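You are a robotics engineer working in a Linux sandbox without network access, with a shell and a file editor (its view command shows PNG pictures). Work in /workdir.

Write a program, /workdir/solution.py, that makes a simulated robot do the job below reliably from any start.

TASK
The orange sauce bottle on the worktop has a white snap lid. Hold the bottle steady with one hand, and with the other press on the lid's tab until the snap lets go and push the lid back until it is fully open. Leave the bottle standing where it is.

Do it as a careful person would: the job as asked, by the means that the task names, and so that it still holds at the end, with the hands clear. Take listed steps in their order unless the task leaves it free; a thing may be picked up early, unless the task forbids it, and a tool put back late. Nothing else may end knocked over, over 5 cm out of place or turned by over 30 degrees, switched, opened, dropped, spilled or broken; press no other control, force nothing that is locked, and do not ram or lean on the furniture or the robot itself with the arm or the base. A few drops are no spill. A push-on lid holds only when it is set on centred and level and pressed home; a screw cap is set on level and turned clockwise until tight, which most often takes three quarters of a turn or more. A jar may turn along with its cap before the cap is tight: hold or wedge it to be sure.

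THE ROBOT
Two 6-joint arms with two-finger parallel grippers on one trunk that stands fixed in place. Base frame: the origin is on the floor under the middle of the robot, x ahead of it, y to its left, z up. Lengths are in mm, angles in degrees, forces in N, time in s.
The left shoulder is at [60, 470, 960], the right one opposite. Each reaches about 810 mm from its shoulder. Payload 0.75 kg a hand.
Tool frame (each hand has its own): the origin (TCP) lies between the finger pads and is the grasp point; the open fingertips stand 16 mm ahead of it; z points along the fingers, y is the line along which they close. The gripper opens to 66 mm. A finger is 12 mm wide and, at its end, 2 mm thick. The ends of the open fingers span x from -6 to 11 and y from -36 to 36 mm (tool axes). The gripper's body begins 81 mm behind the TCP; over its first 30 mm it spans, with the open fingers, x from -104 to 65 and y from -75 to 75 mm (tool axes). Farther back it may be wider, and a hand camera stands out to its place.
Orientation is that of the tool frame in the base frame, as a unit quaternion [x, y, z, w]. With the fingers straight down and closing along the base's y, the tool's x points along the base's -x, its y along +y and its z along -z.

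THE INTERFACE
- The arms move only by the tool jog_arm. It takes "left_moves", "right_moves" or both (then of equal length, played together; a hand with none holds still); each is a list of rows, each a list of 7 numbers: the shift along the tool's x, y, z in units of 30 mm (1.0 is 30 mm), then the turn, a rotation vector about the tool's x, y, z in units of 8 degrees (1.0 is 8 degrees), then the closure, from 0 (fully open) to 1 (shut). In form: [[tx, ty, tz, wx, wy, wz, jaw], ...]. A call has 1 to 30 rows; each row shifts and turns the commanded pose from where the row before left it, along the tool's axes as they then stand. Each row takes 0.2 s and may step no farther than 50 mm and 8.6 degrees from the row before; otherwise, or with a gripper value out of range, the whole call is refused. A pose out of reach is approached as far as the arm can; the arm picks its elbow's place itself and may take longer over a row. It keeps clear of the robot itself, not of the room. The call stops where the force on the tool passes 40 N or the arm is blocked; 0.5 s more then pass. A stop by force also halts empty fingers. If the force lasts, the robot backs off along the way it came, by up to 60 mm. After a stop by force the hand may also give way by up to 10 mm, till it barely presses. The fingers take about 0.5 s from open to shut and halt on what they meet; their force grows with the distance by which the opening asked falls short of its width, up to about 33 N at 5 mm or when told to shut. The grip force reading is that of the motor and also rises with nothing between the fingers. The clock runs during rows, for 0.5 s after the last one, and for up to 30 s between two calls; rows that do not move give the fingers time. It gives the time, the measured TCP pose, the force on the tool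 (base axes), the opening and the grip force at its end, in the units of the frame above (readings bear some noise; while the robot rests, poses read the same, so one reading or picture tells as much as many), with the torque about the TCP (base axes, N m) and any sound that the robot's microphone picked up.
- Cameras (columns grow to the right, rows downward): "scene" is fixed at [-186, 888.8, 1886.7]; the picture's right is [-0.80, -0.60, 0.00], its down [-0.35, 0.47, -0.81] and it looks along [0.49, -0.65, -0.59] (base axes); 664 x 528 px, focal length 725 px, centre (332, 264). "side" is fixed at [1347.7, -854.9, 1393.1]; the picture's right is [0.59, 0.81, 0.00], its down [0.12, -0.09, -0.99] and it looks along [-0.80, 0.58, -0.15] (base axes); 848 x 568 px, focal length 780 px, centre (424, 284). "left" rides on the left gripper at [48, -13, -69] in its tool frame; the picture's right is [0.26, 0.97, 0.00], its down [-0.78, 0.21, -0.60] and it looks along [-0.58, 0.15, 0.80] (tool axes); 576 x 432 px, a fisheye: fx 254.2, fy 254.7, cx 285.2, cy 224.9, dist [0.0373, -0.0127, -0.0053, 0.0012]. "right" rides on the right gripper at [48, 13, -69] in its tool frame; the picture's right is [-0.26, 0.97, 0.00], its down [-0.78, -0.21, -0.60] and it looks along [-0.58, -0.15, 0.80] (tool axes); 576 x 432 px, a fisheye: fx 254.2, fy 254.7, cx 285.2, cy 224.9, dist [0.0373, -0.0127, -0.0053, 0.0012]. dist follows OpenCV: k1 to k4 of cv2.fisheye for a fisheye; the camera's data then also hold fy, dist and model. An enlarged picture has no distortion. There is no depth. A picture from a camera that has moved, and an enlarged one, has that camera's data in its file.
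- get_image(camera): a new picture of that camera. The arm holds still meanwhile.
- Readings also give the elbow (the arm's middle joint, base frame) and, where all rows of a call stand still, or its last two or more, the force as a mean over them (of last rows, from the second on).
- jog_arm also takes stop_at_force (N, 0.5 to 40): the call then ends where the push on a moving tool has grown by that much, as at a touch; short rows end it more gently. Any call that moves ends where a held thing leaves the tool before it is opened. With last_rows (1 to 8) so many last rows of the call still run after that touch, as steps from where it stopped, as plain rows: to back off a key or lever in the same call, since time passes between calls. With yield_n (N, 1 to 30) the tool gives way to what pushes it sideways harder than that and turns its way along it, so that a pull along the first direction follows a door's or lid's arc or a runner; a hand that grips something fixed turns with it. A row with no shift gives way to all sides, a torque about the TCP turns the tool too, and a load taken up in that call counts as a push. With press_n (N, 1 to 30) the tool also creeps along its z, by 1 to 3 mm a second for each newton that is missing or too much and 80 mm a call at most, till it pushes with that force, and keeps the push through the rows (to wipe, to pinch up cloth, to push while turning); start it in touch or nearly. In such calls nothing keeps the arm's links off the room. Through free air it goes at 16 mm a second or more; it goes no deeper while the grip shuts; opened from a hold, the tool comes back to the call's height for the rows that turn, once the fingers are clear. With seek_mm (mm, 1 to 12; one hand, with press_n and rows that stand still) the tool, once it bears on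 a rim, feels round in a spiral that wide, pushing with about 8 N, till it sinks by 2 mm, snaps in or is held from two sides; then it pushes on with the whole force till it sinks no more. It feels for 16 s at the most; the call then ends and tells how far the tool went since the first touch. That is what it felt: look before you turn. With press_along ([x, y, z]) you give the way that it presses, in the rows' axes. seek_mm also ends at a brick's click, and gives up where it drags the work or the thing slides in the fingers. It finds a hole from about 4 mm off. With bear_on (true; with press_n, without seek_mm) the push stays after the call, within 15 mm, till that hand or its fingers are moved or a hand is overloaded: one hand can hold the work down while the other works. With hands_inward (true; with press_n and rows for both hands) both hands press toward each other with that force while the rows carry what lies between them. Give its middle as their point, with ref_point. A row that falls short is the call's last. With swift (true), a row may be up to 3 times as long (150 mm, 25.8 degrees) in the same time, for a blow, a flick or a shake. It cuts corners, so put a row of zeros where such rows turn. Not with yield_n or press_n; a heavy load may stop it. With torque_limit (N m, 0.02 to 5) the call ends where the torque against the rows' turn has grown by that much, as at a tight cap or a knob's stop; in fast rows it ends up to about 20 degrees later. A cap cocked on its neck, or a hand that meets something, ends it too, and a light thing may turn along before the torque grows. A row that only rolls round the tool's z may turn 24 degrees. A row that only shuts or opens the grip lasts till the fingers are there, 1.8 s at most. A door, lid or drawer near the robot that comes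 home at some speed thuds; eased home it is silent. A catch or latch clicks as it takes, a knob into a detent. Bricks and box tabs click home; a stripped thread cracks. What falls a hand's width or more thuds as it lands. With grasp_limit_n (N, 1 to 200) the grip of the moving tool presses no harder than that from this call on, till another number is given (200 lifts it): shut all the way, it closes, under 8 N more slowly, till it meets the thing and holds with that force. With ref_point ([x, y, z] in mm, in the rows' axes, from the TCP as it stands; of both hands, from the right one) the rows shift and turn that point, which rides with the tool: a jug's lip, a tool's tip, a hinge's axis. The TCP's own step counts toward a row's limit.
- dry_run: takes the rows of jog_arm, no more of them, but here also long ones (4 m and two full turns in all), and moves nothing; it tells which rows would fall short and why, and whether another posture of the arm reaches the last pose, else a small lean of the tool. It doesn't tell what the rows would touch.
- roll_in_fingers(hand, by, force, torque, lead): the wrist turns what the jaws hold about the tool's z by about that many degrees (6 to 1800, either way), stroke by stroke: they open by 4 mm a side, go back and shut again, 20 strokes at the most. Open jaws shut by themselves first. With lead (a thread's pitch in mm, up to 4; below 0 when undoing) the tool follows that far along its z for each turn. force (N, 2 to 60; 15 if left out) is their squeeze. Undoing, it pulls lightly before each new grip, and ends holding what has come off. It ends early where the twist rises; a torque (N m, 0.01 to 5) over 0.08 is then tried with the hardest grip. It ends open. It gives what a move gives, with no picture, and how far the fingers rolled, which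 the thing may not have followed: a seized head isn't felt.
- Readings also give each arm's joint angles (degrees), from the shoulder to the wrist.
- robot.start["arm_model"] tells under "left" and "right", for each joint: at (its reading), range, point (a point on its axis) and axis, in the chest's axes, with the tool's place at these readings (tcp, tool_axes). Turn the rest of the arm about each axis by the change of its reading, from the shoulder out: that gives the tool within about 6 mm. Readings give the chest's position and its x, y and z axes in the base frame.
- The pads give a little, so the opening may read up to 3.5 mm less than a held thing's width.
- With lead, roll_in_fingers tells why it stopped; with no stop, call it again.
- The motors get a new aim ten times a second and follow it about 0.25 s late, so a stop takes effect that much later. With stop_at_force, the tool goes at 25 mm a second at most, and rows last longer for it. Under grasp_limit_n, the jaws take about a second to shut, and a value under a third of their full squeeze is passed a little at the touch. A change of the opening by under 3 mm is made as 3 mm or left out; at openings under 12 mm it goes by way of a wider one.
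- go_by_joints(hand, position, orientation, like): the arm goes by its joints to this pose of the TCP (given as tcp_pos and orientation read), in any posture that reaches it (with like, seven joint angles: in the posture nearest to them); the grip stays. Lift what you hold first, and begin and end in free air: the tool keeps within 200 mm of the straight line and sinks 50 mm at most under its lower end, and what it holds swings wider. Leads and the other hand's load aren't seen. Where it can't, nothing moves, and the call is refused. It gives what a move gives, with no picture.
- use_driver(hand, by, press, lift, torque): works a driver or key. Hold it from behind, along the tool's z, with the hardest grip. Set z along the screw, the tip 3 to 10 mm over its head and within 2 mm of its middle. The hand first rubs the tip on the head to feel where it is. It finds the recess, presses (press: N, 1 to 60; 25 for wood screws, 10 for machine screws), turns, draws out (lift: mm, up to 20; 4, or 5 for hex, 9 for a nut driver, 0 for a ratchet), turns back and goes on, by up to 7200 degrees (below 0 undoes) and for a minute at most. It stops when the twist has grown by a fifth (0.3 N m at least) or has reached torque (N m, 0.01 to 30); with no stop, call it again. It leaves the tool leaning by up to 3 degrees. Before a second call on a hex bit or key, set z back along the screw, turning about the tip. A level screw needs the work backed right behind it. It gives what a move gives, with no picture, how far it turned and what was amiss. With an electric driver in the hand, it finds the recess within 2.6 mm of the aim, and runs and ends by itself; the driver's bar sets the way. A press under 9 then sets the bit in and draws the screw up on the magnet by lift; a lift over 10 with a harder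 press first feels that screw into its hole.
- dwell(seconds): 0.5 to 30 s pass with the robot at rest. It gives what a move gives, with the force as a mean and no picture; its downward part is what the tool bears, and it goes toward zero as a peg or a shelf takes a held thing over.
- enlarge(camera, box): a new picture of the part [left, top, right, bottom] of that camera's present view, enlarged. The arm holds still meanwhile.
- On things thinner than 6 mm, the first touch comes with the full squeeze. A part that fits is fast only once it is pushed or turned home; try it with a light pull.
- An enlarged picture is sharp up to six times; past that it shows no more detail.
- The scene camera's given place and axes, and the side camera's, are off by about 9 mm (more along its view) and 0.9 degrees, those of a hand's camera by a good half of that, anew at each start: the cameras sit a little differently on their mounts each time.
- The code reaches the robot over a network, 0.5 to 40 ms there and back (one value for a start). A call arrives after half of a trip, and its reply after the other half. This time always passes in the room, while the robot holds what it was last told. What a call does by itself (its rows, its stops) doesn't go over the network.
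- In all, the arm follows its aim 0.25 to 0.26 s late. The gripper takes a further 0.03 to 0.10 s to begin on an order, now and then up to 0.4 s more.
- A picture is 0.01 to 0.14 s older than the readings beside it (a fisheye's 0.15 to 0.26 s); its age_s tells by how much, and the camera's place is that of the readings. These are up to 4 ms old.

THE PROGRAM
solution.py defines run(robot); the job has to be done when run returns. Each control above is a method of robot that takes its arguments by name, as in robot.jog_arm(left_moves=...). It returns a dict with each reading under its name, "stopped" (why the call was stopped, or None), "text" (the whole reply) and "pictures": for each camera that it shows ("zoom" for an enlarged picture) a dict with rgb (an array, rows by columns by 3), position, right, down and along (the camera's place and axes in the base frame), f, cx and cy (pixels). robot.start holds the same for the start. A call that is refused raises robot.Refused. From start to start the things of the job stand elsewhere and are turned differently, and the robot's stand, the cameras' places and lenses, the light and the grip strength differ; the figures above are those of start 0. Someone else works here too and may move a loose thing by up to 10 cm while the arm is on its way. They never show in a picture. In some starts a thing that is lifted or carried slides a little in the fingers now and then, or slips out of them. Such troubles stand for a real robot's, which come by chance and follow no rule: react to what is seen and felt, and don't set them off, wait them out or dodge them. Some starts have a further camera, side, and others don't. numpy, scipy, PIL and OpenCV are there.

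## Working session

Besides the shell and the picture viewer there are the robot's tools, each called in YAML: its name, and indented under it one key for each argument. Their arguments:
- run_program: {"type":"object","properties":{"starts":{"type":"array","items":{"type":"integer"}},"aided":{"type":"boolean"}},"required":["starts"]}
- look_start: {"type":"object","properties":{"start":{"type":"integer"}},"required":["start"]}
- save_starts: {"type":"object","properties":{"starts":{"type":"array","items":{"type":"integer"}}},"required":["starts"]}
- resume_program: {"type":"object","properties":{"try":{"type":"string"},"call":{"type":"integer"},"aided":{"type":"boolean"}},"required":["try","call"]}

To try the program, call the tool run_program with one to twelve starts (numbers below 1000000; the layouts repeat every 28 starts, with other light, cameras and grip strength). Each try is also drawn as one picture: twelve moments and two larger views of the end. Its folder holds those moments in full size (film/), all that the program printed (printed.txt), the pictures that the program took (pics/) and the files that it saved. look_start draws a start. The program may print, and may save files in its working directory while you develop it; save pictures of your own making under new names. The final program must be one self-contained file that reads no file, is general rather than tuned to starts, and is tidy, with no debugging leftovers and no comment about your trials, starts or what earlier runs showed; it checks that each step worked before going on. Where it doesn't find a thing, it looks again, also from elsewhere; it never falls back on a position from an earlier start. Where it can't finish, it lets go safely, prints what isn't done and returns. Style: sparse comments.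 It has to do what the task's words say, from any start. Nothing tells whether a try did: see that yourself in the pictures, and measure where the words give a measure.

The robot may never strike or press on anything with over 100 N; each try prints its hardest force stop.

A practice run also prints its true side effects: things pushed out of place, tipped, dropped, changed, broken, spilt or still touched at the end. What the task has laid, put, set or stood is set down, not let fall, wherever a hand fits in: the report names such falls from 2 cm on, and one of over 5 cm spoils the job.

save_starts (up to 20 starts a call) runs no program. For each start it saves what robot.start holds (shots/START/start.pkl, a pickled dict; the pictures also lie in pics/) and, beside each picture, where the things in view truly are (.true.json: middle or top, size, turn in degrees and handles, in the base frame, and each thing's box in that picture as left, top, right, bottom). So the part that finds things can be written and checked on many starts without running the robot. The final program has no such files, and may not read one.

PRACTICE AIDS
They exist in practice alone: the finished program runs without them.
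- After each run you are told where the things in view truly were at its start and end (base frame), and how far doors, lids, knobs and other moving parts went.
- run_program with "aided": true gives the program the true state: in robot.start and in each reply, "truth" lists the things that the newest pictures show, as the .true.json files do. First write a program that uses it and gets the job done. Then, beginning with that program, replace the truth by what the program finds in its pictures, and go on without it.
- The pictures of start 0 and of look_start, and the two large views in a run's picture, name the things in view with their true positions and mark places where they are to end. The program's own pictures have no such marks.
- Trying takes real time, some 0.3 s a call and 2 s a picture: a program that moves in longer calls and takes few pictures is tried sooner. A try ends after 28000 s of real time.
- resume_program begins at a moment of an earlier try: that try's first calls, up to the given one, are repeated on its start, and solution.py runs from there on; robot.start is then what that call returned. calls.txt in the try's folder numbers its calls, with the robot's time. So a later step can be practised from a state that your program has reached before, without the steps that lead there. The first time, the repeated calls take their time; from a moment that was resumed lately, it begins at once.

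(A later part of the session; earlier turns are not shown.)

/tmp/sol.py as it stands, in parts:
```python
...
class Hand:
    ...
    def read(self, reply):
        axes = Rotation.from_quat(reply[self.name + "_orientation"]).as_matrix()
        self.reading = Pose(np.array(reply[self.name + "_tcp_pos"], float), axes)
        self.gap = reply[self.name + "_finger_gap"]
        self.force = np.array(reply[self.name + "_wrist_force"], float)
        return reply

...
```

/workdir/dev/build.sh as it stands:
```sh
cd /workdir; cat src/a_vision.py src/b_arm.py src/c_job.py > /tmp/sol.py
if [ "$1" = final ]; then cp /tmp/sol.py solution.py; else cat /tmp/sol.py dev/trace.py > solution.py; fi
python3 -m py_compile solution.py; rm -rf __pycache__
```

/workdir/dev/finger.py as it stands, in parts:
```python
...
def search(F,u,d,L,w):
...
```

run_program:
  starts: [56045,56073,56101,56129,28030,56022,56012,56058,56050,56068,56013,56005]
  aided: true

```text
start 56045: the program ran to its end; ended at 140 s after 103 calls; force stops 0; side effects: none; picture: runs/043_start56045/film.png
truly, at the start (base frame, mm): burger sauce bottle middle [599.0, 55.0, 1012.0], turned -78.0 degrees; burger sauce bottle flip lid middle [599.0, 55.0, 1114.0], turned to -0.0 degrees (shut 0.0, open 150.0)
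truly, at the end (base frame, mm): burger sauce bottle middle [596.0, 55.0, 1012.0], turned -80.0 degrees; burger sauce bottle flip lid middle [635.0, 62.0, 1118.0], turned to 150.0 degrees (shut 0.0, open 150.0)
truly, parts that move: burger sauce bottle flip lid turns from 0 (shut) to 150 (open) degrees: -0 at the start, -0 to 150 on the way, 150 at the end; pot drawer slides from 0 (shut) to 456 (open) mm: 0 at the start, 0 to 0 on the way, 0 at the end
CUT AT 198.1
left psi -65 hold -134; 0/-0.0 32/31.7 72/70.3 150/150.0 150/150.0 The bottle stands and its lid is fully open (seen at 150 degrees).

start 56073: the program ran to its end; ended at 140 s after 107 calls; force stops 0; side effects: none; picture: runs/043_start56073/film.png
truly, at the start (base frame, mm): burger sauce bottle middle [599.0, 55.0, 1012.0], turned -78.0 degrees; burger sauce bottle flip lid middle [599.0, 55.0, 1114.0], turned to -0.0 degrees (shut 0.0, open 150.0)
truly, at the end (base frame, mm): burger sauce bottle middle [596.0, 52.0, 1012.0], turned -79.0 degrees; burger sauce bottle flip lid middle [635.0, 60.0, 1118.0], turned to 150.0 degrees (shut 0.0, open 150.0)
truly, parts that move: burger sauce bottle flip lid turns from 0 (shut) to 150 (open) degrees: -0 at the start, -0 to 150 on the way, 150 at the end; pot drawer slides from 0 (shut) to 456 (open) mm: 0 at the start, 0 to 0 on the way, 0 at the end
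CUT AT 203.6
left psi -64 hold -135; 0/-0.0 32/31.0 72/71.2 148/150.0 150/150.0 The bottle stands and its lid is fully open (seen at 150 degrees).

start 56101: the program ran to its end; ended at 119 s after 90 calls; force stops 0; side effects: none; picture: runs/043_start56101/film.png
truly, at the start (base frame, mm): burger sauce bottle middle [599.0, 55.0, 1012.0], turned -78.0 degrees; burger sauce bottle flip lid middle [599.0, 55.0, 1114.0], turned to -0.0 degrees (shut 0.0, open 150.0)
truly, at the end (base frame, mm): burger sauce bottle middle [596.0, 55.0, 1012.0], turned -79.0 degrees; burger sauce bottle flip lid middle [635.0, 63.0, 1118.0], turned to 150.0 degrees (shut 0.0, open 150.0)
truly, parts that move: burger sauce bottle flip lid turns from 0 (shut) to 150 (open) degrees: -0 at the start, -0 to 150 on the way, 150 at the end; pot drawer slides from 0 (shut) to 456 (open) mm: 0 at the start, 0 to 0 on the way, 0 at the end
CUT AT 198.1
left psi -64 hold -134; 0/-0.0 44/42.6 150/150.0 150/150.0 The bottle stands and its lid is fully open (seen at 150 degrees).

start 56129: the program ran to its end; ended at 136 s after 105 calls; force stops 0; side effects: none; picture: runs/043_start56129/film.png
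truly, at the start (base frame, mm): burger sauce bottle middle [599.0, 55.0, 1012.0], turned -78.0 degrees; burger sauce bottle flip lid middle [599.0, 55.0, 1114.0], turned to -0.0 degrees (shut 0.0, open 150.0)
truly, at the end (base frame, mm): burger sauce bottle middle [596.0, 56.0, 1012.0], turned -80.0 degrees; burger sauce bottle flip lid middle [634.0, 62.0, 1118.0], turned to 150.0 degrees (shut 0.0, open 150.0)
truly, parts that move: burger sauce bottle flip lid turns from 0 (shut) to 150 (open) degrees: -0 at the start, -0 to 150 on the way, 150 at the end; pot drawer slides from 0 (shut) to 456 (open) mm: 0 at the start, 0 to 0 on the way, 0 at the end
CUT AT 198.1
left psi -65 hold -134; 0/-0.0 36/34.5 70/70.8 150/150.0 150/150.0 The bottle stands and its lid is fully open (seen at 150 degrees).

start 28030: the program ran to its end; ended at 143 s after 109 calls; force stops 0; side effects: none; picture: runs/043_start28030/film.png
truly, at the start (base frame, mm): burger sauce bottle middle [494.0, -146.0, 1012.0], turned 100.0 degrees; burger sauce bottle flip lid middle [494.0, -146.0, 1114.0], turned to -0.0 degrees (shut 0.0, open 150.0)
truly, at the end (base frame, mm): burger sauce bottle middle [491.0, -150.0, 1012.0], turned 100.0 degrees; burger sauce bottle flip lid middle [452.0, -157.0, 1118.0], turned to 150.0 degrees (shut 0.0, open 150.0)
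truly, parts that move: burger sauce bottle flip lid turns from 0 (shut) to 150 (open) degrees: -0 at the start, -0 to 150 on the way, 150 at the end; casserole drawer slides from 0 (shut) to 456 (open) mm: 0 at the start, 0 to 0 on the way, 0 at the end
CUT AT 203.6
right psi -82 hold -50; 2/-0.0 22/21.6 50/49.6 148/150.0 148/150.0 The bottle stands and its lid is fully open (seen at 148 degrees).

start 56022: the program ran to its end; ended at 113 s after 83 calls; force stops 0; side effects: none; picture: runs/043_start56022/film.png
truly, at the start (base frame, mm): burger sauce bottle middle [453.0, 5.0, 1012.0], turned -13.0 degrees; burger sauce bottle flip lid middle [453.0, 5.0, 1114.0], turned to -0.0 degrees (shut 0.0, open 150.0)
truly, at the end (base frame, mm): burger sauce bottle middle [456.0, 6.0, 1012.0], turned -15.0 degrees; burger sauce bottle flip lid middle [466.0, 44.0, 1118.0], turned to 149.7 degrees (shut 0.0, open 150.0)
truly, parts that move: burger sauce bottle flip lid turns from 0 (shut) to 150 (open) degrees: -0 at the start, -0 to 149.7 on the way, 149.7 at the end; casserole drawer slides from 0 (shut) to 456 (open) mm: 0 at the start, 0 to 0 on the way, 0 at the end
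CUT AT 210.6
right psi -8 hold 40; 2/-0.0 44/41.9 148/149.7 146/149.7 The bottle stands and its lid is fully open (seen at 146 degrees).

start 56012: the program ran to its end; ended at 135 s after 103 calls; force stops 0; side effects: none; picture: runs/043_start56012/film.png
truly, at the start (base frame, mm): burger sauce bottle middle [510.0, -34.0, 1012.0], turned 117.0 degrees; burger sauce bottle flip lid middle [510.0, -34.0, 1114.0], turned to -0.0 degrees (shut 0.0, open 150.0)
truly, at the end (base frame, mm): burger sauce bottle middle [511.0, -33.0, 1012.0], turned 117.0 degrees; burger sauce bottle flip lid middle [476.0, -51.0, 1118.0], turned to 150.0 degrees (shut 0.0, open 150.0)
truly, parts that move: burger sauce bottle flip lid turns from 0 (shut) to 150 (open) degrees: -0 at the start, -0 to 150 on the way, 150 at the end
CUT AT 203.6
left psi 59 hold 32; 4/-0.0 16/14.9 62/61.3 146/150.0 148/150.0 The bottle stands and its lid is fully open (seen at 148 degrees).

start 56058: the program ran to its end; ended at 136 s after 100 calls; force stops 0; side effects: none; picture: runs/043_start56058/film.png
truly, at the start (base frame, mm): burger sauce bottle middle [494.0, -146.0, 1012.0], turned 100.0 degrees; burger sauce bottle flip lid middle [494.0, -146.0, 1114.0], turned to -0.0 degrees (shut 0.0, open 150.0)
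truly, at the end (base frame, mm): burger sauce bottle middle [493.0, -146.0, 1012.0], turned 102.0 degrees; burger sauce bottle flip lid middle [455.0, -154.0, 1118.0], turned to 150.0 degrees (shut 0.0, open 150.0)
truly, parts that move: burger sauce bottle flip lid turns from 0 (shut) to 150 (open) degrees: -0 at the start, -0 to 150 on the way, 150 at the end; casserole drawer slides from 0 (shut) to 456 (open) mm: 0 at the start, 0 to 0 on the way, 0 at the end
CUT AT 198.1
right psi -82 hold -51; 2/-0.0 24/22.0 72/70.9 148/150.0 148/150.0 The bottle stands and its lid is fully open (seen at 148 degrees).

start 56050: the program ran to its end; ended at 125 s after 98 calls; force stops 0; side effects: none; picture: runs/043_start56050/film.png
truly, at the start (base frame, mm): burger sauce bottle middle [453.0, 5.0, 1012.0], turned -13.0 degrees; burger sauce bottle flip lid middle [453.0, 5.0, 1114.0], turned to -0.0 degrees (shut 0.0, open 150.0)
truly, at the end (base frame, mm): burger sauce bottle middle [454.0, 4.0, 1012.0], turned -14.0 degrees; burger sauce bottle flip lid middle [464.0, 42.0, 1118.0], turned to 150.0 degrees (shut 0.0, open 150.0)
truly, parts that move: burger sauce bottle flip lid turns from 0 (shut) to 150 (open) degrees: -0 at the start, -0 to 150 on the way, 150 at the end
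CUT AT 203.6
right psi -8 hold 40; 2/-0.0 24/22.5 62/59.8 148/150.0 148/150.0 The bottle stands and its lid is fully open (seen at 148 degrees).

start 56068: the program ran to its end; ended at 134 s after 103 calls; force stops 0; side effects: none; picture: runs/043_start56068/film.png
truly, at the start (base frame, mm): burger sauce bottle middle [510.0, -34.0, 1012.0], turned 117.0 degrees; burger sauce bottle flip lid middle [510.0, -34.0, 1114.0], turned to -0.0 degrees (shut 0.0, open 150.0)
truly, at the end (base frame, mm): burger sauce bottle middle [510.0, -32.0, 1012.0], turned 116.0 degrees; burger sauce bottle flip lid middle [474.0, -50.0, 1118.0], turned to 150.0 degrees (shut 0.0, open 150.0)
truly, parts that move: burger sauce bottle flip lid turns from 0 (shut) to 150 (open) degrees: -0 at the start, -0 to 150 on the way, 150 at the end
CUT AT 198.1
left psi 68 hold 33; 2/-0.0 14/12.1 64/63.0 150/150.0 146/150.0 The bottle stands and its lid is fully open (seen at 146 degrees).

start 56013: the program ran to its end; ended at 147 s after 115 calls; force stops 0; side effects: none; picture: runs/043_start56013/film.png
truly, at the start (base frame, mm): burger sauce bottle middle [316.0, -184.0, 1012.0], turned -84.0 degrees; burger sauce bottle flip lid middle [316.0, -184.0, 1114.0], turned to -0.0 degrees (shut 0.0, open 150.0)
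truly, at the end (base frame, mm): burger sauce bottle middle [316.0, -184.0, 1012.0], turned -85.0 degrees; burger sauce bottle flip lid middle [355.0, -180.0, 1118.0], turned to 148.1 degrees (shut 0.0, open 150.0)
truly, parts that move: burger sauce bottle flip lid turns from 0 (shut) to 150 (open) degrees: -0 at the start, -0 to 148.1 on the way, 148.1 at the end; casserole drawer slides from 0 (shut) to 456 (open) mm: 0 at the start, 0 to 0 on the way, 0 at the end
CUT AT 203.6
right psi 19 hold 89; 2/-0.0 22/20.6 58/57.5 146/148.0 148/148.1 The bottle stands and its lid is fully open (seen at 148 degrees).

start 56005: the program ran to its end; ended at 135 s after 100 calls; force stops 0; side effects: none; picture: runs/043_start56005/film.png
truly, at the start (base frame, mm): burger sauce bottle middle [523.0, -21.0, 1012.0], turned -95.0 degrees; burger sauce bottle flip lid middle [523.0, -21.0, 1114.0], turned to -0.0 degrees (shut 0.0, open 150.0)
truly, at the end (base frame, mm): burger sauce bottle middle [525.0, -20.0, 1012.0], turned -95.0 degrees; burger sauce bottle flip lid middle [564.0, -23.0, 1118.0], turned to 150.0 degrees (shut 0.0, open 150.0)
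truly, parts that move: burger sauce bottle flip lid turns from 0 (shut) to 150 (open) degrees: -0 at the start, -0 to 150 on the way, 150 at the end; casserole drawer slides from 0 (shut) to 456 (open) mm: 0 at the start, 0 to 0 on the way, 0 at the end
CUT AT 210.6
left psi -22 hold -86; 0/-0.0 26/24.7 58/56.6 148/150.0 148/150.0 The bottle stands and its lid is fully open (seen at 148 degrees).
```

```bash
cd /workdir && grep -B14 -A3 "== fold_lid" runs/043_start56013/trace.txt | cut -c1-160; grep -B12 -A3 "== fold_lid" runs/043_start56022/trace.txt | cut -c1-160; for s in 56045 56073 56101 56129; do echo == $s; awk '/== take_hold/{f=1} /CUT/{f=0} f' runs/043_start$s/trace.txt | grep -E "take_hold|jog" | cut -c1-150; done
```

```text
[ 82 101.1]  lid 58.0 58.0 peak 0.70 margin 0.38
[ 82 101.1] == inspect seen 58.0 B[316, -184, 1012] y-84 t0 L57.5
[ 83 103.4]   grip r tip [ 57.7  19.  222.7] F [ 2.4  6.9 -0.6] gap 0.0 B[316, -184, 1012] y-84 t0 L57.5
[ 84 105.1]   jog r tip [ 24.5  -1.8 220. ] err [-0.4 -0.4 -1.2] F [-2.3 -9.  -4.2] lag [-0.3  0.1 -0.8] B[316, -184, 1012] y-84 t0 L57.5
[ 85 106.6]   jog r tip [  6.7  -0.5 222.4] err [-0.2  1.   1.2] F [-4.8 -8.7 -2.9] lag [-0.2  0.4 -0.6] B[316, -184, 1012] y-84 t0 L57.5
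[ 86 107.9]   jog r tip [ -1.3  -1.7 226.4] err [-1.2 -0.4  0.4] F [-5.  -9.6 -2.8] lag [-0.   0.1 -0.7] B[316, -184, 1012] y-84 t0 L57.5
[ 87 109.5]   jog r tip [ -8.2  -2.1 229.9] err [-0.8 -0.6  1. ] F [-2.8 -8.2 -2.3] lag [ 0.1  0.  -0.6] B[316, -184, 1012] y-84 t0 L66.4
[ 88 110.8]   jog r tip [-15.3  -0.1 233.1] err [-0.4  1.4  1.6] F [-5.7 -7.8 -3.7] lag [ 0.1  0.3 -0.9] B[316, -184, 1012] y-84 t0 L77.3
[ 89 112.1]   jog r tip [-24.   -0.3 231.8] err [-1.3  1.  -0.1] F [-6.  -9.1 -2.7] lag [-0.1  0.1 -0.7] B[316, -184, 1012] y-84 t0 L90.1
[ 90 113.4]   jog r tip [-30.7  -1.7 231.9] err [ 0.  -0.2  0.9] F [-7.  -9.  -2.9] lag [-0.1  0.2 -0.7] B[316, -184, 1012] y-84 t0 L101.7
[ 91 114.7]   jog r tip [-39.6  -1.9 228.2] err [-0.6 -0.4 -0.2] F [-7.8 -7.6 -1.8] lag [ 0.   0.  -0.8] B[316, -184, 1012] y-84 t0 L121.8
[ 92 116.0]   jog r tip [-47.1   0.  224.3] err [-0.6  1.3  0.9] F [-2.6  1.3  5.4] lag [-0.2  0.  -0. ] B[316, -184, 1012] y-84 t0 L138.0
[ 93 117.3]   jog r tip [-48.3  -0.8 219.6] err [-0.2 -0.7  0.3] F [-1.4  1.6  4.9] lag [-0.   0.1  0.1] B[316, -184, 1012] y-84 t0 L145.9
[ 94 118.7]   jog r tip [-48.7  -0.1 219.3] err [0.5 0.7 4.5] F [-1.7 -2.2 11. ] lag [-0.   0.6 -0. ] B[316, -184, 1012] y-84 t0 L147.9
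[ 94 118.7] == fold_lid  B[316, -184, 1012] y-84 t0 L147.9
[ 95 120.2]   jog r tip [-33.9   1.1 224.4] err [-0.1  1.1 -0.8] F [ 7.4 10.5  1. ] lag [ 0.1 -1.2  0. ] B[316, -184, 1012] y-84 t0 L148.0
[ 96 122.7]   jog r tip [ 58.4  21.4 227. ] err [0.5 1.2 0.9] F [ 2.2 12.3  1.9] lag [ 0.1 -1.1 -0. ] B[316, -184, 1012] y-84 t0 L148.0
[ 97 124.4]   grip r tip [ 58.5  21.9 226.8] F [1.  9.3 1. ] gap 65.7 B[316, -184, 1012] y-84 t0 L148.0
[ 53  71.4]   jog r tip [ 31.6  -0.9 211.2] err [ 1.7 -1.5 -3.9] F [ -9.  -10.9  -0.6] lag [ 0.1 -0.2 -1.2] B[455, 6, 1012] y-14 t0 L41.8
[ 54  72.9]   jog r tip [  9.7   1.3 213.8] err [-2.3  0.7 -1.7] F [ -8.  -10.9  -1.8] lag [ 0.1 -0.2 -0.9] B[455, 6, 1012] y-14 t0 L41.8
[ 55  74.2]   jog r tip [  5.4   1.3 223.1] err [-0.6  0.6  1.2] F [-5.7 -6.9 -5.5] lag [ 0.1 -1.2 -0.7] B[455, 6, 1012] y-14 t0 L42.5
[ 56  75.6]   jog r tip [ -1.9  -0.5 227.2] err [-1.  -1.1  0.8] F [-10.7 -11.1  -0.7] lag [ 0.1 -0.2 -0.8] B[455, 6, 1012] y-14 t0 L54.9
[ 57  76.9]   jog r tip [ -7.    0.6 229.5] err [ 1.1 -0.   0.3] F [ -9.3 -13.1  -1.7] lag [ 0.3 -0.2 -0.9] B[455, 6, 1012] y-14 t0 L63.7
[ 58  78.2]   jog r tip [-15.2   0.6 231.9] err [0.2 0.  0.4] F [-11.2 -13.1  -2.1] lag [ 0.1 -0.3 -0.8] B[455, 6, 1012] y-14 t0 L77.6
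[ 59  79.5]   jog r tip [-22.9   0.8 230.8] err [ 0.2  0.3 -1. ] F [-10.6 -12.6  -1.1] lag [ 0.1 -0.3 -0.9] B[455, 6, 1012] y-14 t0 L90.5
[ 60  80.9]   jog r tip [-31.3   0.6 231.5] err [-0.3 -0.1  0.5] F [-10.2 -13.2  -2.1] lag [ 0.1 -0.3 -1. ] B[455, 6, 1012] y-14 t0 L109.6
[ 61  82.2]   jog r tip [-40.    1.3 227.5] err [-0.8  0.6 -0.7] F [-10.7 -13.3  -2.7] lag [ 0.2 -0.3 -0.6] B[455, 6, 1012] y-14 t0 L133.7
[ 62  83.5]   jog r tip [-45.   -0.3 225.4] err [ 1.5 -0.9  2. ] F [ -9.9 -13.   -0.3] lag [ 0.2 -0.3 -1.2] B[455, 6, 1012] y-14 t0 L145.5
[ 63  84.9]   jog r tip [-45.9   0.2 224. ] err [0.  0.5 3.5] F [ 1.5 -0.3  7.1] lag [ 0.2 -0.1  0.1] B[456, 6, 1012] y-14 t0 L149.6
[ 64  86.2]   jog r tip [-46.    0.4 224.4] err [0.9 0.2 5.2] F [-0.9 -1.4 10.5] lag [0.2 0.2 0.2] B[456, 6, 1012] y-14 t0 L149.6
[ 64  86.2] == fold_lid  B[456, 6, 1012] y-14 t0 L149.6
[ 65  87.7]   jog r tip [-32.6   0.2 220.2] err [-1.5 -0.2 -9.9] F [13.5 15.9 -1.2] lag [-0.3 -3.1 -0. ] B[455, 6, 1012] y-14 t0 L149.6
[ 66  90.2]   jog r tip [ 61.2  -8.4 230.6] err [0.5 0.1 4.5] F [11.9 12.5 -1.5] lag [-0.2 -2.8 -0. ] B[455, 6, 1012] y-14 t0 L149.7
[ 67  92.8]   grip r tip [ 61.3  -8.4 230.3] F [-2.1 -1.9 -1.8] gap 65.9 B[455, 6, 1012] y-14 t0 L149.7
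== 56045
[ 23  40.0] == take_hold gap 51.6 [  2.3   2.2 157.7] B[597, 55, 1012] y-79 t1 L-0.0
[ 25  42.1]   jog l tip [ 26.  -54.2 232.5] err [-0.3  1.3  6.2] F [ 0.5 -1.1  5. ] lag [-0.4 -0.2 -0. ] B[597, 55, 1012] y-79 t1 L-0.0
[ 26  43.4]   jog l tip [ 26.8 -55.6 225.2] err [ 0.6 -0.2 -0.9] F [ 1.7 -2.2  6. ] lag [-0.4 -0.1 -0. ] B[597, 55, 1012] y-79 t1 L-0.0
[ 30  47.9]   jog l tip [ 46.1   5.  197. ] err [4.1 3.2 1.4] F [-13.   10.    0.8] lag [ 0.1 -0.3 -0.7] B[597, 55, 1012] y-79 t1 L-0.0
[ 32  49.3]   jog l tip [ 40.4   1.5 197. ] err [-1.6 -0.3  1.3] F [-15.2   6.9  -0.3] lag [-0.  -0.3 -0.5] B[597, 55, 1012] y-79 t1 L-0.0
[ 34  50.8]   jog l tip [ 25.3   1.  193.7] err [-2.7 -0.8  4. ] F [-14.9   7.2   0.6] lag [ 0.1 -0.3 -0.1] B[597, 55, 1012] y-79 t1 L-0.0
[ 35  52.2]   jog l tip [ 24.6   0.6 196.5] err [-3.4 -1.   6.6] F [ 5.9 -2.   4.9] lag [ 0.4 -0.7  0.7] B[597, 55, 1012] y-79 t1 L-0.0
[ 36  53.5]   jog l tip [ 28.3   2.3 191.4] err [0.2 0.4 1.7] F [ 6.9 -3.7 -0.7] lag [ 0.4 -1.4  0.8] B[597, 55, 1012] y-79 t1 L-0.0
[ 38  55.0]   jog l tip [ 19.4   2.3 194.7] err [-1.6  0.6  4.9] F [-17.6   9.4  -0.2] lag [-0.1 -0.3 -0.1] B[597, 55, 1012] y-79 t1 L-0.0
[ 39  56.4]   jog l tip [ 19.6   2.7 194.7] err [-1.4  1.   4.9] F [10.5 -7.1 -2. ] lag [ 0.2 -2.1  0.8] B[597, 55, 1012] y-79 t1 L-0.0
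[ 40  57.8]   jog l tip [ 20.5   1.9 188.6] err [-0.4  0.  -0.9] F [ 17.  -11.8  -2.3] lag [ 0.2 -2.6 -0. ] B[597, 55, 1012] y-79 t1 L-0.0
[ 42  59.3]   jog l tip [ 19.3   0.4 192.6] err [-1.4 -1.3 -1.1] F [-2.7 -0.6 -9.9] lag [ 0.  -2.8 -0.9] B[597, 55, 1012] y-79 t1 L-0.0
[ 44  60.8]   jog l tip [ 19.2   0.8 196.6] err [-0.7  0.5 -1. ] F [-0.8  0.1 -4.3] lag [-0.  -2.9 -0.7] B[597, 54, 1012] y-79 t1 L0.2
[ 45  62.1]   jog l tip [ 19.    1.5 196.7] err [-0.2  0.6 -5.8] F [-3.3  2.2 -6.8] lag [-0.1 -3.3 -1.1] B[597, 54, 1012] y-79 t1 L0.5
[ 46  63.5]   jog l tip [ 18.6   2.5 196.9] err [-0.3  0.9 -5.6] F [-6.2  2.7 -9.8] lag [-0.1 -3.7 -1.2] B[597, 54, 1012] y-79 t1 L0.9
[ 47  64.8]   jog l tip [ 18.1  -0.4 218.1] err [-0.7 -2.7 14.7] F [ 1.3  0.5 -8.1] lag [ 0.2 -2.9 -0.6] B[597, 55, 1012] y-79 t1 L29.8
== 56073
[ 26  44.6] == take_hold gap 52.4 [  4.8   4.3 156.4] B[597, 53, 1012] y-78 t1 L-0.0
[ 28  46.8]   jog l tip [ 28.9 -54.3 230.8] err [3.1 1.4 4.6] F [-15.    6.4  -0.6] lag [-0.4 -0.2 -0.8] B[597, 53, 1012] y-78 t2 L-0.0
[ 32  51.3]   jog l tip [ 44.    4.2 195.1] err [ 2.   2.4 -0.5] F [-9.8  6.8  2.1] lag [ 0.1 -0.3 -0.7] B[597, 53, 1012] y-78 t2 L-0.0
[ 34  52.8]   jog l tip [ 43.1   4.1 195.3] err [ 1.1  2.3 -0.2] F [-14.9   8.6   0.3] lag [-0.4 -0.3 -0.6] B[597, 53, 1012] y-78 t2 L-0.0
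[ 36  54.5]   jog l tip [ 29.8   2.  190.4] err [1.8 0.2 0.8] F [-15.1   6.    0.3] lag [-0.4 -0.3 -1.1] B[597, 53, 1012] y-78 t2 L-0.0
[ 38  55.9]   jog l tip [ 23.3   3.4 189.8] err [2.3 1.6 0.2] F [-15.1   8.5   0.7] lag [-0.4 -0.3 -1.3] B[597, 53, 1012] y-78 t2 L-0.0
[ 39  57.3]   jog l tip [ 22.    2.5 189.6] err [0.9 0.6 0. ] F [-15.2   7.9   0.2] lag [-0.4 -0.3 -1.2] B[597, 53, 1012] y-78 t2 L-0.0
[ 41  58.7]   jog l tip [ 21.4   3.4 193.1] err [ 1.   2.2 -2.9] F [-3.9  1.7 -9.7] lag [-0.4 -3.  -1. ] B[597, 53, 1012] y-78 t2 L-0.0
[ 43  60.2]   jog l tip [ 21.4   2.  194.8] err [ 1.1  0.7 -5.2] F [ 0.2  1.  -4.9] lag [-0.4 -3.1 -1.6] B[597, 52, 1012] y-78 t1 L0.2
[ 45  61.7]   jog l tip [ 21.3   2.9 195.2] err [ 1.1  1.6 -6.5] F [-1.2 -0.6 -7. ] lag [-0.4 -3.5 -1.6] B[597, 52, 1012] y-78 t1 L0.5
[ 47  63.1]   jog l tip [ 21.1   3.3 195.1] err [ 1.1  1.9 -6.7] F [-1.9  0.3 -9.6] lag [-0.4 -3.9 -1.6] B[598, 52, 1012] y-78 t1 L0.8
[ 49  64.6]   jog l tip [ 20.4  -0.2 219.6] err [ 0.4 -1.6 17.2] F [ -0.8  -1.3 -10. ] lag [-0.4 -3.  -0.8] B[597, 52, 1012] y-78 t1 L30.7
== 56101
[ 23  39.3] == take_hold gap 52.6 [  2.    2.2 156.3] B[597, 55, 1012] y-79 t0 L-0.0
[ 25  41.5]   jog l tip [ 28.  -55.7 232.1] err [ 1.9 -0.1  5.9] F [-11.1   7.3  -1.9] lag [ 0.1 -0.2 -0.6] B[597, 55, 1012] y-79 t1 L-0.0
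[ 29  45.9]   jog l tip [ 41.7   3.  194.9] err [-0.2  1.2 -0.6] F [-12.2   9.6   0.2] lag [ 0.1 -0.3 -0.5] B[597, 55, 1012] y-78 t1 L-0.0
[ 31  47.3]   jog l tip [ 41.3   1.4 198.8] err [-0.7 -0.4  3.1] F [-14.6   8.2  -0.5] lag [ 0.  -0.3 -0.5] B[597, 55, 1012] y-78 t1 L-0.0
[ 33  49.0]   jog l tip [ 25.3  -0.2 192.1] err [-2.6 -1.9  2.4] F [-14.8   7.8  -0.3] lag [ 0.1 -0.3 -0.6] B[597, 55, 1012] y-78 t1 L-0.0
[ 34  50.3]   jog l tip [ 26.8   0.7 190.9] err [-1.2 -1.1  1.3] F [-1.5 -0.1  5.3] lag [ 0.4 -0.2  0.2] B[596, 55, 1012] y-78 t1 L-0.0
[ 36  51.7]   jog l tip [ 19.1  -0.1 192.4] err [-1.9 -1.9  2.8] F [-19.2   9.8  -0.3] lag [ 0.1 -0.3 -0.6] B[597, 55, 1012] y-78 t1 L-0.0
[ 37  53.2]   jog l tip [ 19.4   1.1 190.3] err [-1.6 -0.7  0.7] F [-7.5  3.3  1.2] lag [ 0.4 -0.4  0.3] B[597, 55, 1012] y-78 t1 L-0.0
[ 38  54.5]   jog l tip [ 19.5   1.3 190.1] err [-1.5 -0.5  0.5] F [13.1 -8.2 -1.7] lag [ 0.4 -2.2  0.5] B[597, 55, 1012] y-78 t0 L-0.0
[ 39  55.8]   jog l tip [ 19.7   1.3 188.7] err [-1.3 -0.5 -0.8] F [16.2 -9.2 -2.5] lag [ 0.4 -2.7  0.7] B[596, 55, 1012] y-78 t0 L-0.0
[ 41  57.3]   jog l tip [ 19.6   2.7 196.3] err [-1.1  0.6  1.6] F [ 0.9  0.2 -9.9] lag [ 0.4 -2.9 -0.3] B[597, 55, 1012] y-78 t0 L0.2
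[ 43  58.7]   jog l tip [ 18.9   3.5 195. ] err [-1.4  0.4 -5.3] F [ -3.8   1.  -12.5] lag [-0.  -3.3 -0.7] B[597, 55, 1012] y-78 t0 L0.8
[ 45  60.1]   jog l tip [ 18.8   3.6 197.8] err [-1.1  0.6 -3.9] F [ -5.3   0.4 -14.3] lag [-0.1 -3.7 -0.7] B[597, 54, 1012] y-79 t1 L2.9
[ 46  61.4]   jog l tip [ 12.   -5.6 222.9] err [-6.7 -8.3 18.5] F [-0.2 -0.1 -8.9] lag [ 0.4 -2.7 -0. ] B[596, 55, 1012] y-78 t0 L40.4
== 56129
[ 23  40.1] == take_hold gap 52.8 [  2.1   2.  156.6] B[597, 55, 1012] y-79 t0 L-0.0
[ 25  41.8]   jog l tip [ 24.9 -59.6 231.6] err [-0.5 -3.7  5.4] F [-15.5   5.6  -2.5] lag [ 0.1 -0.2 -1.1] B[597, 55, 1012] y-79 t0 L-0.0
[ 29  46.3]   jog l tip [ 40.6   0.6 193.7] err [-1.3 -1.2 -1.8] F [-13.3   9.8   0.1] lag [ 0.1 -0.3 -1.3] B[596, 55, 1012] y-79 t1 L-0.0
[ 31  47.9]   jog l tip [ 26.8   0.6 189.7] err [-1.1 -1.2  0.2] F [-15.    8.   -0.2] lag [-0.  -0.3 -1.3] B[596, 55, 1012] y-79 t1 L-0.0
[ 33  49.4]   jog l tip [ 19.2  -0.8 189.6] err [-1.8 -2.6 -0.1] F [-15.8   7.   -0.2] lag [ 0.2 -0.3 -1.6] B[596, 55, 1012] y-79 t0 L-0.0
[ 34  50.7]   jog l tip [ 19.1   0.4 189.8] err [-1.9 -1.4  0.1] F [-15.7  11.    0.2] lag [ 0.4 -0.5 -1.4] B[596, 55, 1012] y-79 t0 L-0.0
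[ 35  52.0]   jog l tip [ 19.2  -0.2 185.4] err [-1.6 -2.1 -4.1] F [15.8 -8.2 -1.8] lag [ 0.4 -2.5 -0. ] B[596, 55, 1012] y-79 t0 L-0.0
[ 36  53.4]   jog l tip [ 21.5   1.8 186.3] err [ 0.7 -0.  -3.2] F [-3.6  2.7 -6.3] lag [ 0.3 -1.9 -1.2] B[596, 55, 1012] y-79 t0 L-0.0
[ 38  54.8]   jog l tip [ 19.3   1.4 194.2] err [-1.4 -1.6  1.2] F [-0.4  0.2 -8.8] lag [ 0.2 -2.5 -1.1] B[596, 55, 1012] y-79 t0 L-0.0
[ 40  56.2]   jog l tip [ 18.9   1.6 195.3] err [-1.7 -1.5 -4.8] F [ -1.5  -0.4 -10.6] lag [ 0.1 -2.8 -1.4] B[596, 55, 1012] y-79 t0 L0.3
[ 42  57.6]   jog l tip [ 18.7   1.7 195.2] err [-1.2 -1.4 -6. ] F [ -2.9  -0.5 -14. ] lag [ 0.2 -3.  -1.6] B[597, 55, 1012] y-79 t0 L0.6
[ 44  59.1]   jog l tip [ 18.1   2.  198. ] err [-1.7 -1.  -3.4] F [ -0.6  -0.5 -13.9] lag [ 0.2 -3.2 -1.6] B[597, 55, 1012] y-79 t0 L3.9
[ 45  60.4]   jog l tip [ 14.3  -4.3 219. ] err [-3.7 -6.1 14.6] F [-0.4  0.  -8.4] lag [ 0.4 -2.3 -1.2] B[596, 55, 1012] y-79 t0 L33.9
```

```bash
cd /workdir && python3 - <<'E'
import glob,re
for f in sorted(glob.glob('runs/0[24][1-9]*/trace.txt')+glob.glob('runs/031*/trace.txt')):
    L=open(f).read().split('\n')
    for i,l in enumerate(L):
        if '== fold_lid' in l and 'LNone' not in l:
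            out=[]
            for m in L[i-6:i]:
                g=re.search(r'tip \[(.*?)\] err \[(.*?)\] F \[(.*?)\].* L(\S+)',m)
                if g: out.append('z%s F%s L%s'%(g.group(1).split()[2],g.group(3).split()[2],g.group(4)))
            print(f[5:-10].ljust(15),' | '.join(out))
E
```

```text
023_start10     z232.5 F0.8 L92.6 | z230.8 F2.2 L110.6 | z228.3 F2. L126.5 | z224.6 F1.8 L147.9 | z223.2 F3.9 L150.0 | z221.7 F8.5 L150.0
023_start12     z231.3 F1.6 L114.3 | z229.6 F2.1 L133.0 | z224.5 F0.7 L149.0 | z224.4 F3.9 L150.0 | z224.6 F6.5 L150.0 | z224.7 F9.1 L150.0
023_start14     z232.2 F-0.5 L90.7 | z232.2 F2.8 L109.0 | z228.8 F0.7 L129.7 | z223.8 F1.4 L150.0 | z222.9 F7.1 L150.0 | z222.6 F8.1 L150.0
023_start3      z235.5 F-1.7 L94.3 | z232.9 F-1.9 L113.1 | z230.2 F-0.3 L131.1 | z223.9 F-0.2 L149.9 | z223.9 F6.6 L150.0 | z224. F10. L150.0
023_start5      z233.2 F-3. L95.2 | z231.2 F-2.6 L119.3 | z227.5 F-1.4 L137.5 | z225.6 F-1. L150.0 | z226. F6.7 L150.0 | z225.6 F8.5 L150.0
023_start6      z234.1 F3.1 L95.4 | z229.2 F-0.9 L112.8 | z228.5 F-0.3 L131.5 | z226.5 F3.6 L145.4 | z224. F5.9 L150.0 | z224.2 F8.9 L150.0
023_start7      z231.5 F-4.2 L94.9 | z231.2 F-3.7 L115.0 | z229.2 F-2.5 L129.6 | z224.4 F-2.1 L147.0 | z222.9 F6.4 L150.0 | z222.9 F9.2 L150.0
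023_start8      z233.4 F4.5 L119.2 | z229.9 F3.2 L134.6 | z227.4 F2.8 L144.7 | z225.2 F2.9 L150.0 | z225.2 F5.3 L150.0 | z225.2 F8.2 L150.0
025_start1402   z231.4 F0.5 L134.9 | z228. F1.3 L147.6 | z227.1 F2.8 L150.0 | z226.8 F5.8 L150.0 | z226.8 F7.7 L150.0 | z226.7 F9.1 L150.0
025_start1404   z236.1 F-2.3 L115.0 | z234.1 F5.9 L119.3 | z227.7 F-1.9 L139.7 | z226.1 F2.4 L143.7 | z222.4 F5.7 L150.0 | z221.2 F8.6 L150.0
027_start1412   z228.4 F2. L137.8 | z225.4 F3. L150.0 | z225.7 F3. L150.0 | z225.8 F4.1 L150.0 | z225.7 F5.7 L150.0 | z225.9 F9. L150.0
027_start1413   z232.8 F-3.8 L91.7 | z233.2 F-3.3 L106.8 | z231.1 F-2.8 L120.6 | z225.3 F5.5 L136.7 | z219.7 F5.6 L145.0 | z216.7 F8.2 L150.0
027_start1414   z231.4 F4.1 L113.8 | z228.4 F2.3 L134.5 | z226.1 F5.1 L150.0 | z224.7 F6.9 L150.0 | z224.9 F7.8 L150.0 | z225.3 F8.7 L150.0
027_start1415   z232. F-2. L82.0 | z232.3 F-2.7 L93.2 | z229.4 F-1.6 L113.7 | z227.6 F0.5 L132.7 | z224.1 F-1.4 L150.0 | z223.2 F8.5 L150.0
027_start1416   z232.6 F-1. L92.8 | z232.6 F1.6 L109.9 | z227.1 F2.2 L129.4 | z220.4 F4.1 L150.0 | z220.3 F7.2 L150.0 | z220.3 F9.4 L150.0
027_start1417   z235.5 F-2.1 L122.6 | z232.7 F1.3 L126.5 | z225.9 F-1. L143.4 | z221.7 F3. L150.0 | z222.7 F7.4 L150.0 | z223. F10.1 L150.0
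027_start1418   z233.3 F1.1 L94.3 | z232.5 F1.2 L110.8 | z228.6 F2. L131.6 | z224.5 F0.6 L145.8 | z221.8 F5.1 L150.0 | z221.1 F8.5 L150.0
027_start1419   z230.8 F-2.2 L81.2 | z231.4 F-1.9 L95.2 | z231.4 F-1.8 L114.8 | z228.2 F-2. L136.2 | z226.5 F-0.3 L150.0 | z224.7 F9.5 L150.0
027_start1420   z235.3 F1.5 L102.2 | z227.4 F2.7 L126.3 | z223.5 F-2.5 L142.5 | z222.7 F5. L145.3 | z220.6 F6.3 L150.0 | z220.5 F9.4 L150.0
027_start1430   z231. F2.3 L133.2 | z228.4 F0.9 L143.3 | z225.7 F-3.2 L150.0 | z225.4 F5.3 L150.0 | z225.3 F6.7 L150.0 | z224.9 F9.1 L150.0
027_start1458   z229.6 F2. L122.0 | z229.2 F1.5 L136.1 | z223.8 F0.6 L149.9 | z223.8 F2.8 L150.0 | z223.5 F6.6 L150.0 | z223.5 F8.7 L150.0
027_start1486   z231.5 F1.6 L127.5 | z229. F0.7 L140.6 | z225.1 F2.2 L150.0 | z224.9 F4.6 L150.0 | z224.8 F7.7 L150.0 | z224.5 F12.2 L150.0
028_start1412   z232. F2.7 L120.9 | z228.5 F2.1 L137.5 | z224.7 F1.6 L150.0 | z224.9 F3.7 L150.0 | z225.2 F4.7 L150.0 | z225.5 F8.2 L150.0
028_start1421   z231.2 F-2.7 L110.7 | z229.4 F-2.1 L131.0 | z225. F-0.9 L148.5 | z225. F3.6 L150.0 | z225.7 F7.4 L150.0 | z226.4 F11. L150.0
028_start1422   z232. F-2. L95.8 | z230.7 F-1.4 L112.5 | z227.4 F0.7 L132.9 | z223.9 F-0.7 L147.8 | z222.4 F5.5 L150.0 | z222.2 F8.4 L150.0
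028_start1423   z234. F-2.4 L108.6 | z234.9 F-0.2 L122.8 | z231.7 F-1.9 L123.0 | z225.6 F-1.2 L139.0 | z220.4 F7.5 L149.9 | z220.4 F9.8 L149.9
028_start1424   z232.2 F-1.5 L94.8 | z231.2 F-1.9 L115.0 | z228.6 F0.1 L134.4 | z223.8 F1.1 L149.4 | z223.3 F6.4 L150.0 | z223.7 F8.7 L150.0
028_start1425   z228.9 F-0.8 L128.8 | z224.3 F-0.3 L147.5 | z225.4 F4.5 L147.5 | z223.6 F7. L150.0 | z224.2 F7.7 L150.0 | z224.6 F8.9 L150.0
028_start1426   z233.1 F1.9 L109.2 | z228.2 F2.6 L126.5 | z223.8 F0.3 L146.2 | z222.4 F4.6 L150.0 | z222.5 F7.6 L150.0 | z222.2 F12.7 L150.0
028_start1427   z233.1 F-0.5 L123.5 | z231.5 F1.2 L133.3 | z228.5 F5.3 L136.8 | z222.2 F3.9 L148.6 | z222.8 F6.9 L148.6 | z223.6 F10.1 L148.6
028_start1436   z231.9 F-0.3 L91.0 | z230.4 F1.2 L113.4 | z228.4 F1.1 L131.4 | z224.9 F1.7 L150.0 | z224.9 F7.1 L150.0 | z225. F10.5 L150.0
028_start1440   z232.9 F2. L131.5 | z226.1 F0.1 L150.0 | z226.1 F2.5 L150.0 | z226.1 F4.6 L150.0 | z226.5 F6.9 L150.0 | z226.6 F9.1 L150.0
028_start1445   z231.3 F-1.4 L102.9 | z232.3 F-2.4 L116.2 | z229.2 F-0.5 L131.0 | z222.7 F-1. L149.3 | z222.6 F6.4 L150.0 | z223.2 F9.4 L150.0
028_start1514   z229.4 F0.7 L134.4 | z228.7 F0.8 L144.3 | z226.2 F2.9 L150.0 | z225.9 F4.1 L150.0 | z225.7 F7.2 L150.0 | z225.7 F11.1 L150.0
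031_start28008  z232. F1.6 L95.1 | z231.3 F0.9 L112.2 | z228.7 F1.3 L128.1 | z227.2 F-1.3 L139.6 | z224.2 F3.9 L147.4 | z223.2 F8.9 L150.0
031_start28021  z233.3 F-2.3 L112.0 | z228.5 F-2.4 L135.0 | z226.2 F-0.3 L147.4 | z225.5 F5.1 L150.0 | z225.2 F8. L150.0 | z225.7 F10.9 L150.0
031_start28022  z231.9 F-2.1 L97.5 | z231. F-0.3 L113.6 | z228.5 F-0.2 L134.2 | z224.5 F0.9 L150.0 | z223.7 F7.3 L150.0 | z223.8 F10.2 L150.0
041_start1402   z232.3 F1.9 L115.6 | z231.1 F0.7 L132.8 | z229.5 F1.7 L141.7 | z225.7 F0.2 L150.0 | z225.7 F6.3 L150.0 | z225.4 F9.1 L150.0
041_start1427   z231.7 F-1.1 L92.2 | z231.1 F-1. L110.6 | z228.2 F0.6 L128.0 | z224.2 F0.3 L143.3 | z220.6 F6.8 L150.0 | z221.3 F9.3 L150.0
041_start28021  z231.7 F-2.2 L93.3 | z231.9 F-1.4 L112.8 | z228.3 F-1.5 L133.4 | z225.3 F-1.5 L150.0 | z225.8 F7.9 L150.0 | z226.3 F9.7 L150.0
041_start28022  z233.8 F-1.1 L94.1 | z231.6 F-2.3 L114.8 | z227.6 F0. L132.7 | z224.8 F2.1 L150.0 | z224.6 F6.7 L150.0 | z224.8 F11. L150.0
041_start28032  z237.3 F-5.2 L121.7 | z233.1 F3. L128.9 | z225.8 F-4.7 L145.1 | z223.5 F5.9 L149.5 | z223.2 F4.9 L150.0 | z223.5 F11.7 L150.0
041_start28036  z229.4 F1.3 L126.1 | z225.1 F2.7 L142.2 | z222.3 F2.2 L150.0 | z222.5 F4.2 L150.0 | z222.8 F7.2 L150.0 | z222.9 F10.8 L150.0
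041_start28040  z231.8 F2.1 L120.3 | z228. F2.1 L140.1 | z225.3 F2. L150.0 | z225.6 F3.4 L150.0 | z225.7 F5.5 L150.0 | z225.9 F8.1 L150.0
041_start28045  z232.7 F-1.6 L97.3 | z230.9 F-1.2 L114.0 | z227.3 F-1.7 L131.3 | z223.4 F-1.2 L145.5 | z221.7 F6.4 L150.0 | z222.1 F8.9 L150.0
041_start28049  z232.8 F-2.7 L89.2 | z232. F-2.8 L107.7 | z228.7 F-3. L128.5 | z225.5 F-2.4 L145.1 | z223.5 F3.8 L149.9 | z224.1 F8.3 L150.0
041_start28050  z231.3 F-1.1 L93.2 | z231.2 F-1.4 L111.7 | z228. F-1.7 L131.6 | z223.4 F0.9 L149.3 | z222.3 F7.7 L150.0 | z222.3 F10.7 L150.0
041_start28055  z232.3 F-0.3 L95.9 | z231.2 F-0.3 L112.7 | z228.3 F0.7 L128.5 | z224.1 F-0.4 L141.5 | z219.8 F5.7 L150.0 | z220.5 F9.2 L150.0
042_start28030  z231.6 F1.3 L123.5 | z228.9 F-0.1 L139.6 | z225.3 F1.9 L150.0 | z224.8 F5. L150.0 | z224.7 F6.3 L150.0 | z224.3 F10. L150.0
042_start56002  z228.6 F1.4 L138.0 | z223.9 F1.6 L150.0 | z223.3 F3.2 L150.0 | z222.9 F3.8 L150.0 | z222.6 F7.4 L150.0 | z222.3 F10.2 L150.0
042_start56008  z229.2 F3.4 L129.9 | z223.1 F3.3 L148.0 | z222.1 F3.4 L150.0 | z222.1 F3.5 L150.0 | z222.3 F6.2 L150.0 | z222.1 F7.4 L150.0
042_start56012  z228.4 F2.3 L137.2 | z224.9 F1.5 L150.0 | z226.2 F0.9 L150.0 | z226.4 F3.4 L150.0 | z226.7 F1.7 L150.0 | z226.8 F4.5 L150.0
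042_start56017  z234.5 F-3.5 L124.2 | z225.4 F0.2 L137.9 | z227.8 F-2.2 L140.8 | z223.6 F5.4 L149.2 | z223.4 F7.1 L150.0 | z223.6 F9.9 L150.0
042_start56021  z231.3 F-2.8 L111.5 | z228.3 F-2.1 L132.2 | z225.7 F-0.9 L146.1 | z226.3 F4.8 L146.8 | z224.2 F6.8 L150.0 | z224.3 F8.6 L150.0
042_start56022  z231.8 F-0.6 L89.7 | z231.2 F-0.9 L109.5 | z227.4 F-1.3 L133.9 | z223.7 F0.5 L150.0 | z224.2 F8. L150.0 | z224.6 F12.5 L150.0
042_start56026  z233.6 F1.9 L94.1 | z230.5 F0.1 L109.2 | z228.5 F1.2 L125.2 | z223.4 F0.2 L143.0 | z221.2 F5.1 L149.7 | z221.1 F10.6 L150.0
042_start56030  z231.2 F0.5 L117.5 | z230.8 F1.5 L134.5 | z224. F-0.2 L150.0 | z223.8 F2.8 L150.0 | z223.9 F6.9 L150.0 | z223.7 F11.1 L150.0
042_start56036  z230.8 F1.3 L109.9 | z228.9 F1.6 L126.2 | z225.1 F1.6 L143.0 | z222.1 F4.5 L150.0 | z222. F7.8 L150.0 | z222.2 F13.8 L150.0
042_start56040  z231.4 F0.7 L121.5 | z228.5 F0.2 L138.6 | z225.2 F1.1 L150.0 | z225.6 F4.8 L150.0 | z225.8 F7.7 L150.0 | z226. F12.7 L150.0
042_start56045  z231.4 F-0.9 L116.1 | z229.6 F-1.7 L131.2 | z227. F-0.6 L142.8 | z223.7 F5. L150.0 | z224. F7.6 L150.0 | z224.3 F9. L150.0
043_start28030  z230.4 F1.7 L134.4 | z223.9 F1.2 L150.0 | z223.7 F3.1 L150.0 | z223.3 F5.1 L150.0 | z223.2 F7.5 L150.0 | z222.9 F11.2 L150.0
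043_start56005  z231.7 F-2.4 L89.3 | z230.1 F-2.3 L108.4 | z228.5 F-2.6 L129.5 | z224.5 F-0.4 L150.0 | z223.7 F6.8 L150.0 | z223.4 F10.3 L150.0
043_start56012  z228.9 F1.4 L134.9 | z224.8 F2.6 L150.0 | z225. F3.6 L150.0 | z225.2 F5.7 L150.0 | z225.1 F6.6 L150.0 | z225.2 F7. L150.0
043_start56013  z231.8 F-2.7 L90.1 | z231.9 F-2.9 L101.7 | z228.2 F-1.8 L121.8 | z224.3 F5.4 L138.0 | z219.6 F4.9 L145.9 | z219.3 F11. L147.9
043_start56022  z230.8 F-1.1 L90.5 | z231.5 F-2.1 L109.6 | z227.5 F-2.7 L133.7 | z225.4 F-0.3 L145.5 | z224. F7.1 L149.6 | z224.4 F10.5 L149.6
043_start56045  z233.9 F-1.5 L102.2 | z235.6 F-1.6 L113.3 | z227.9 F-1.1 L132.3 | z223. F0.4 L149.4 | z223.1 F7.4 L150.0 | z223.8 F9.3 L150.0
043_start56050  z232.4 F-2.6 L94.0 | z230.1 F-1.3 L114.3 | z228.3 F-0.1 L128.7 | z224. F1.4 L148.2 | z222.9 F5.9 L150.0 | z223. F9.6 L150.0
043_start56058  z233. F1.6 L133.0 | z225.5 F1.7 L150.0 | z225.2 F4.8 L150.0 | z224.7 F5.8 L150.0 | z224.4 F7.9 L150.0 | z224. F9.4 L150.0
043_start56068  z230.6 F0.8 L126.5 | z227.6 F1.5 L140.5 | z225.3 F1.3 L150.0 | z226.1 F3.9 L150.0 | z226.3 F6.6 L150.0 | z226.4 F11.4 L150.0
043_start56073  z231.7 F2.1 L127.8 | z227.8 F-1. L138.7 | z226.1 F2.6 L142.5 | z221.4 F6.5 L150.0 | z221.5 F6.6 L150.0 | z221.8 F9. L150.0
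043_start56101  z234.6 F0.8 L112.3 | z228.8 F-1. L129.0 | z223.8 F-1. L147.1 | z222.3 F5. L150.0 | z222.7 F5.7 L150.0 | z223.2 F11.5 L150.0
043_start56129  z230.6 F-1.9 L81.6 | z231.6 F-1.9 L96.1 | z231. F-2. L113.7 | z228.4 F-0.5 L130.2 | z223.5 F-1.4 L148.4 | z223.1 F9. L150.0
```

```bash
cd /workdir && sh dev/build.sh final && awk 'length>120{print FILENAME": "FNR}' solution.py; wc -l solution.py; grep -nE "open\(|pickle|truth|trace|import " solution.py; python3 -m pyflakes solution.py 2>&1 | head; python3 - <<'E'
import ast,re
s=open('/workdir/solution.py').read(); t=ast.parse(s)
names=set()
for n in ast.walk(t):
    if isinstance(n,(ast.FunctionDef,ast.ClassDef)): names.add(n.name)
for n in t.body:
    if isinstance(n,ast.Assign):
        for x in ast.walk(n.targets[0]):
            if isinstance(x,ast.Name): names.add(x.id)
print('unused:',[n for n in names if len(re.findall(r'\b'+n+r'\b',s))<2])
E
md5sum solution.py; cp solution.py dev/final_b.py; rm -rf src_v5; cp -r src src_v5
```

```text
1044 solution.py
2:from collections import namedtuple
3:from contextlib import suppress
4:from itertools import product
6:import cv2
7:import numpy as np
8:from scipy.ndimage import map_coordinates
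9:from scipy.spatial.transform import Rotation
python3.13: No module named pyflakes
unused: ['__matmul__', 'run', '__call__']
262e5e5a2ae19c05e940c72a522d26cb  solution.py
```

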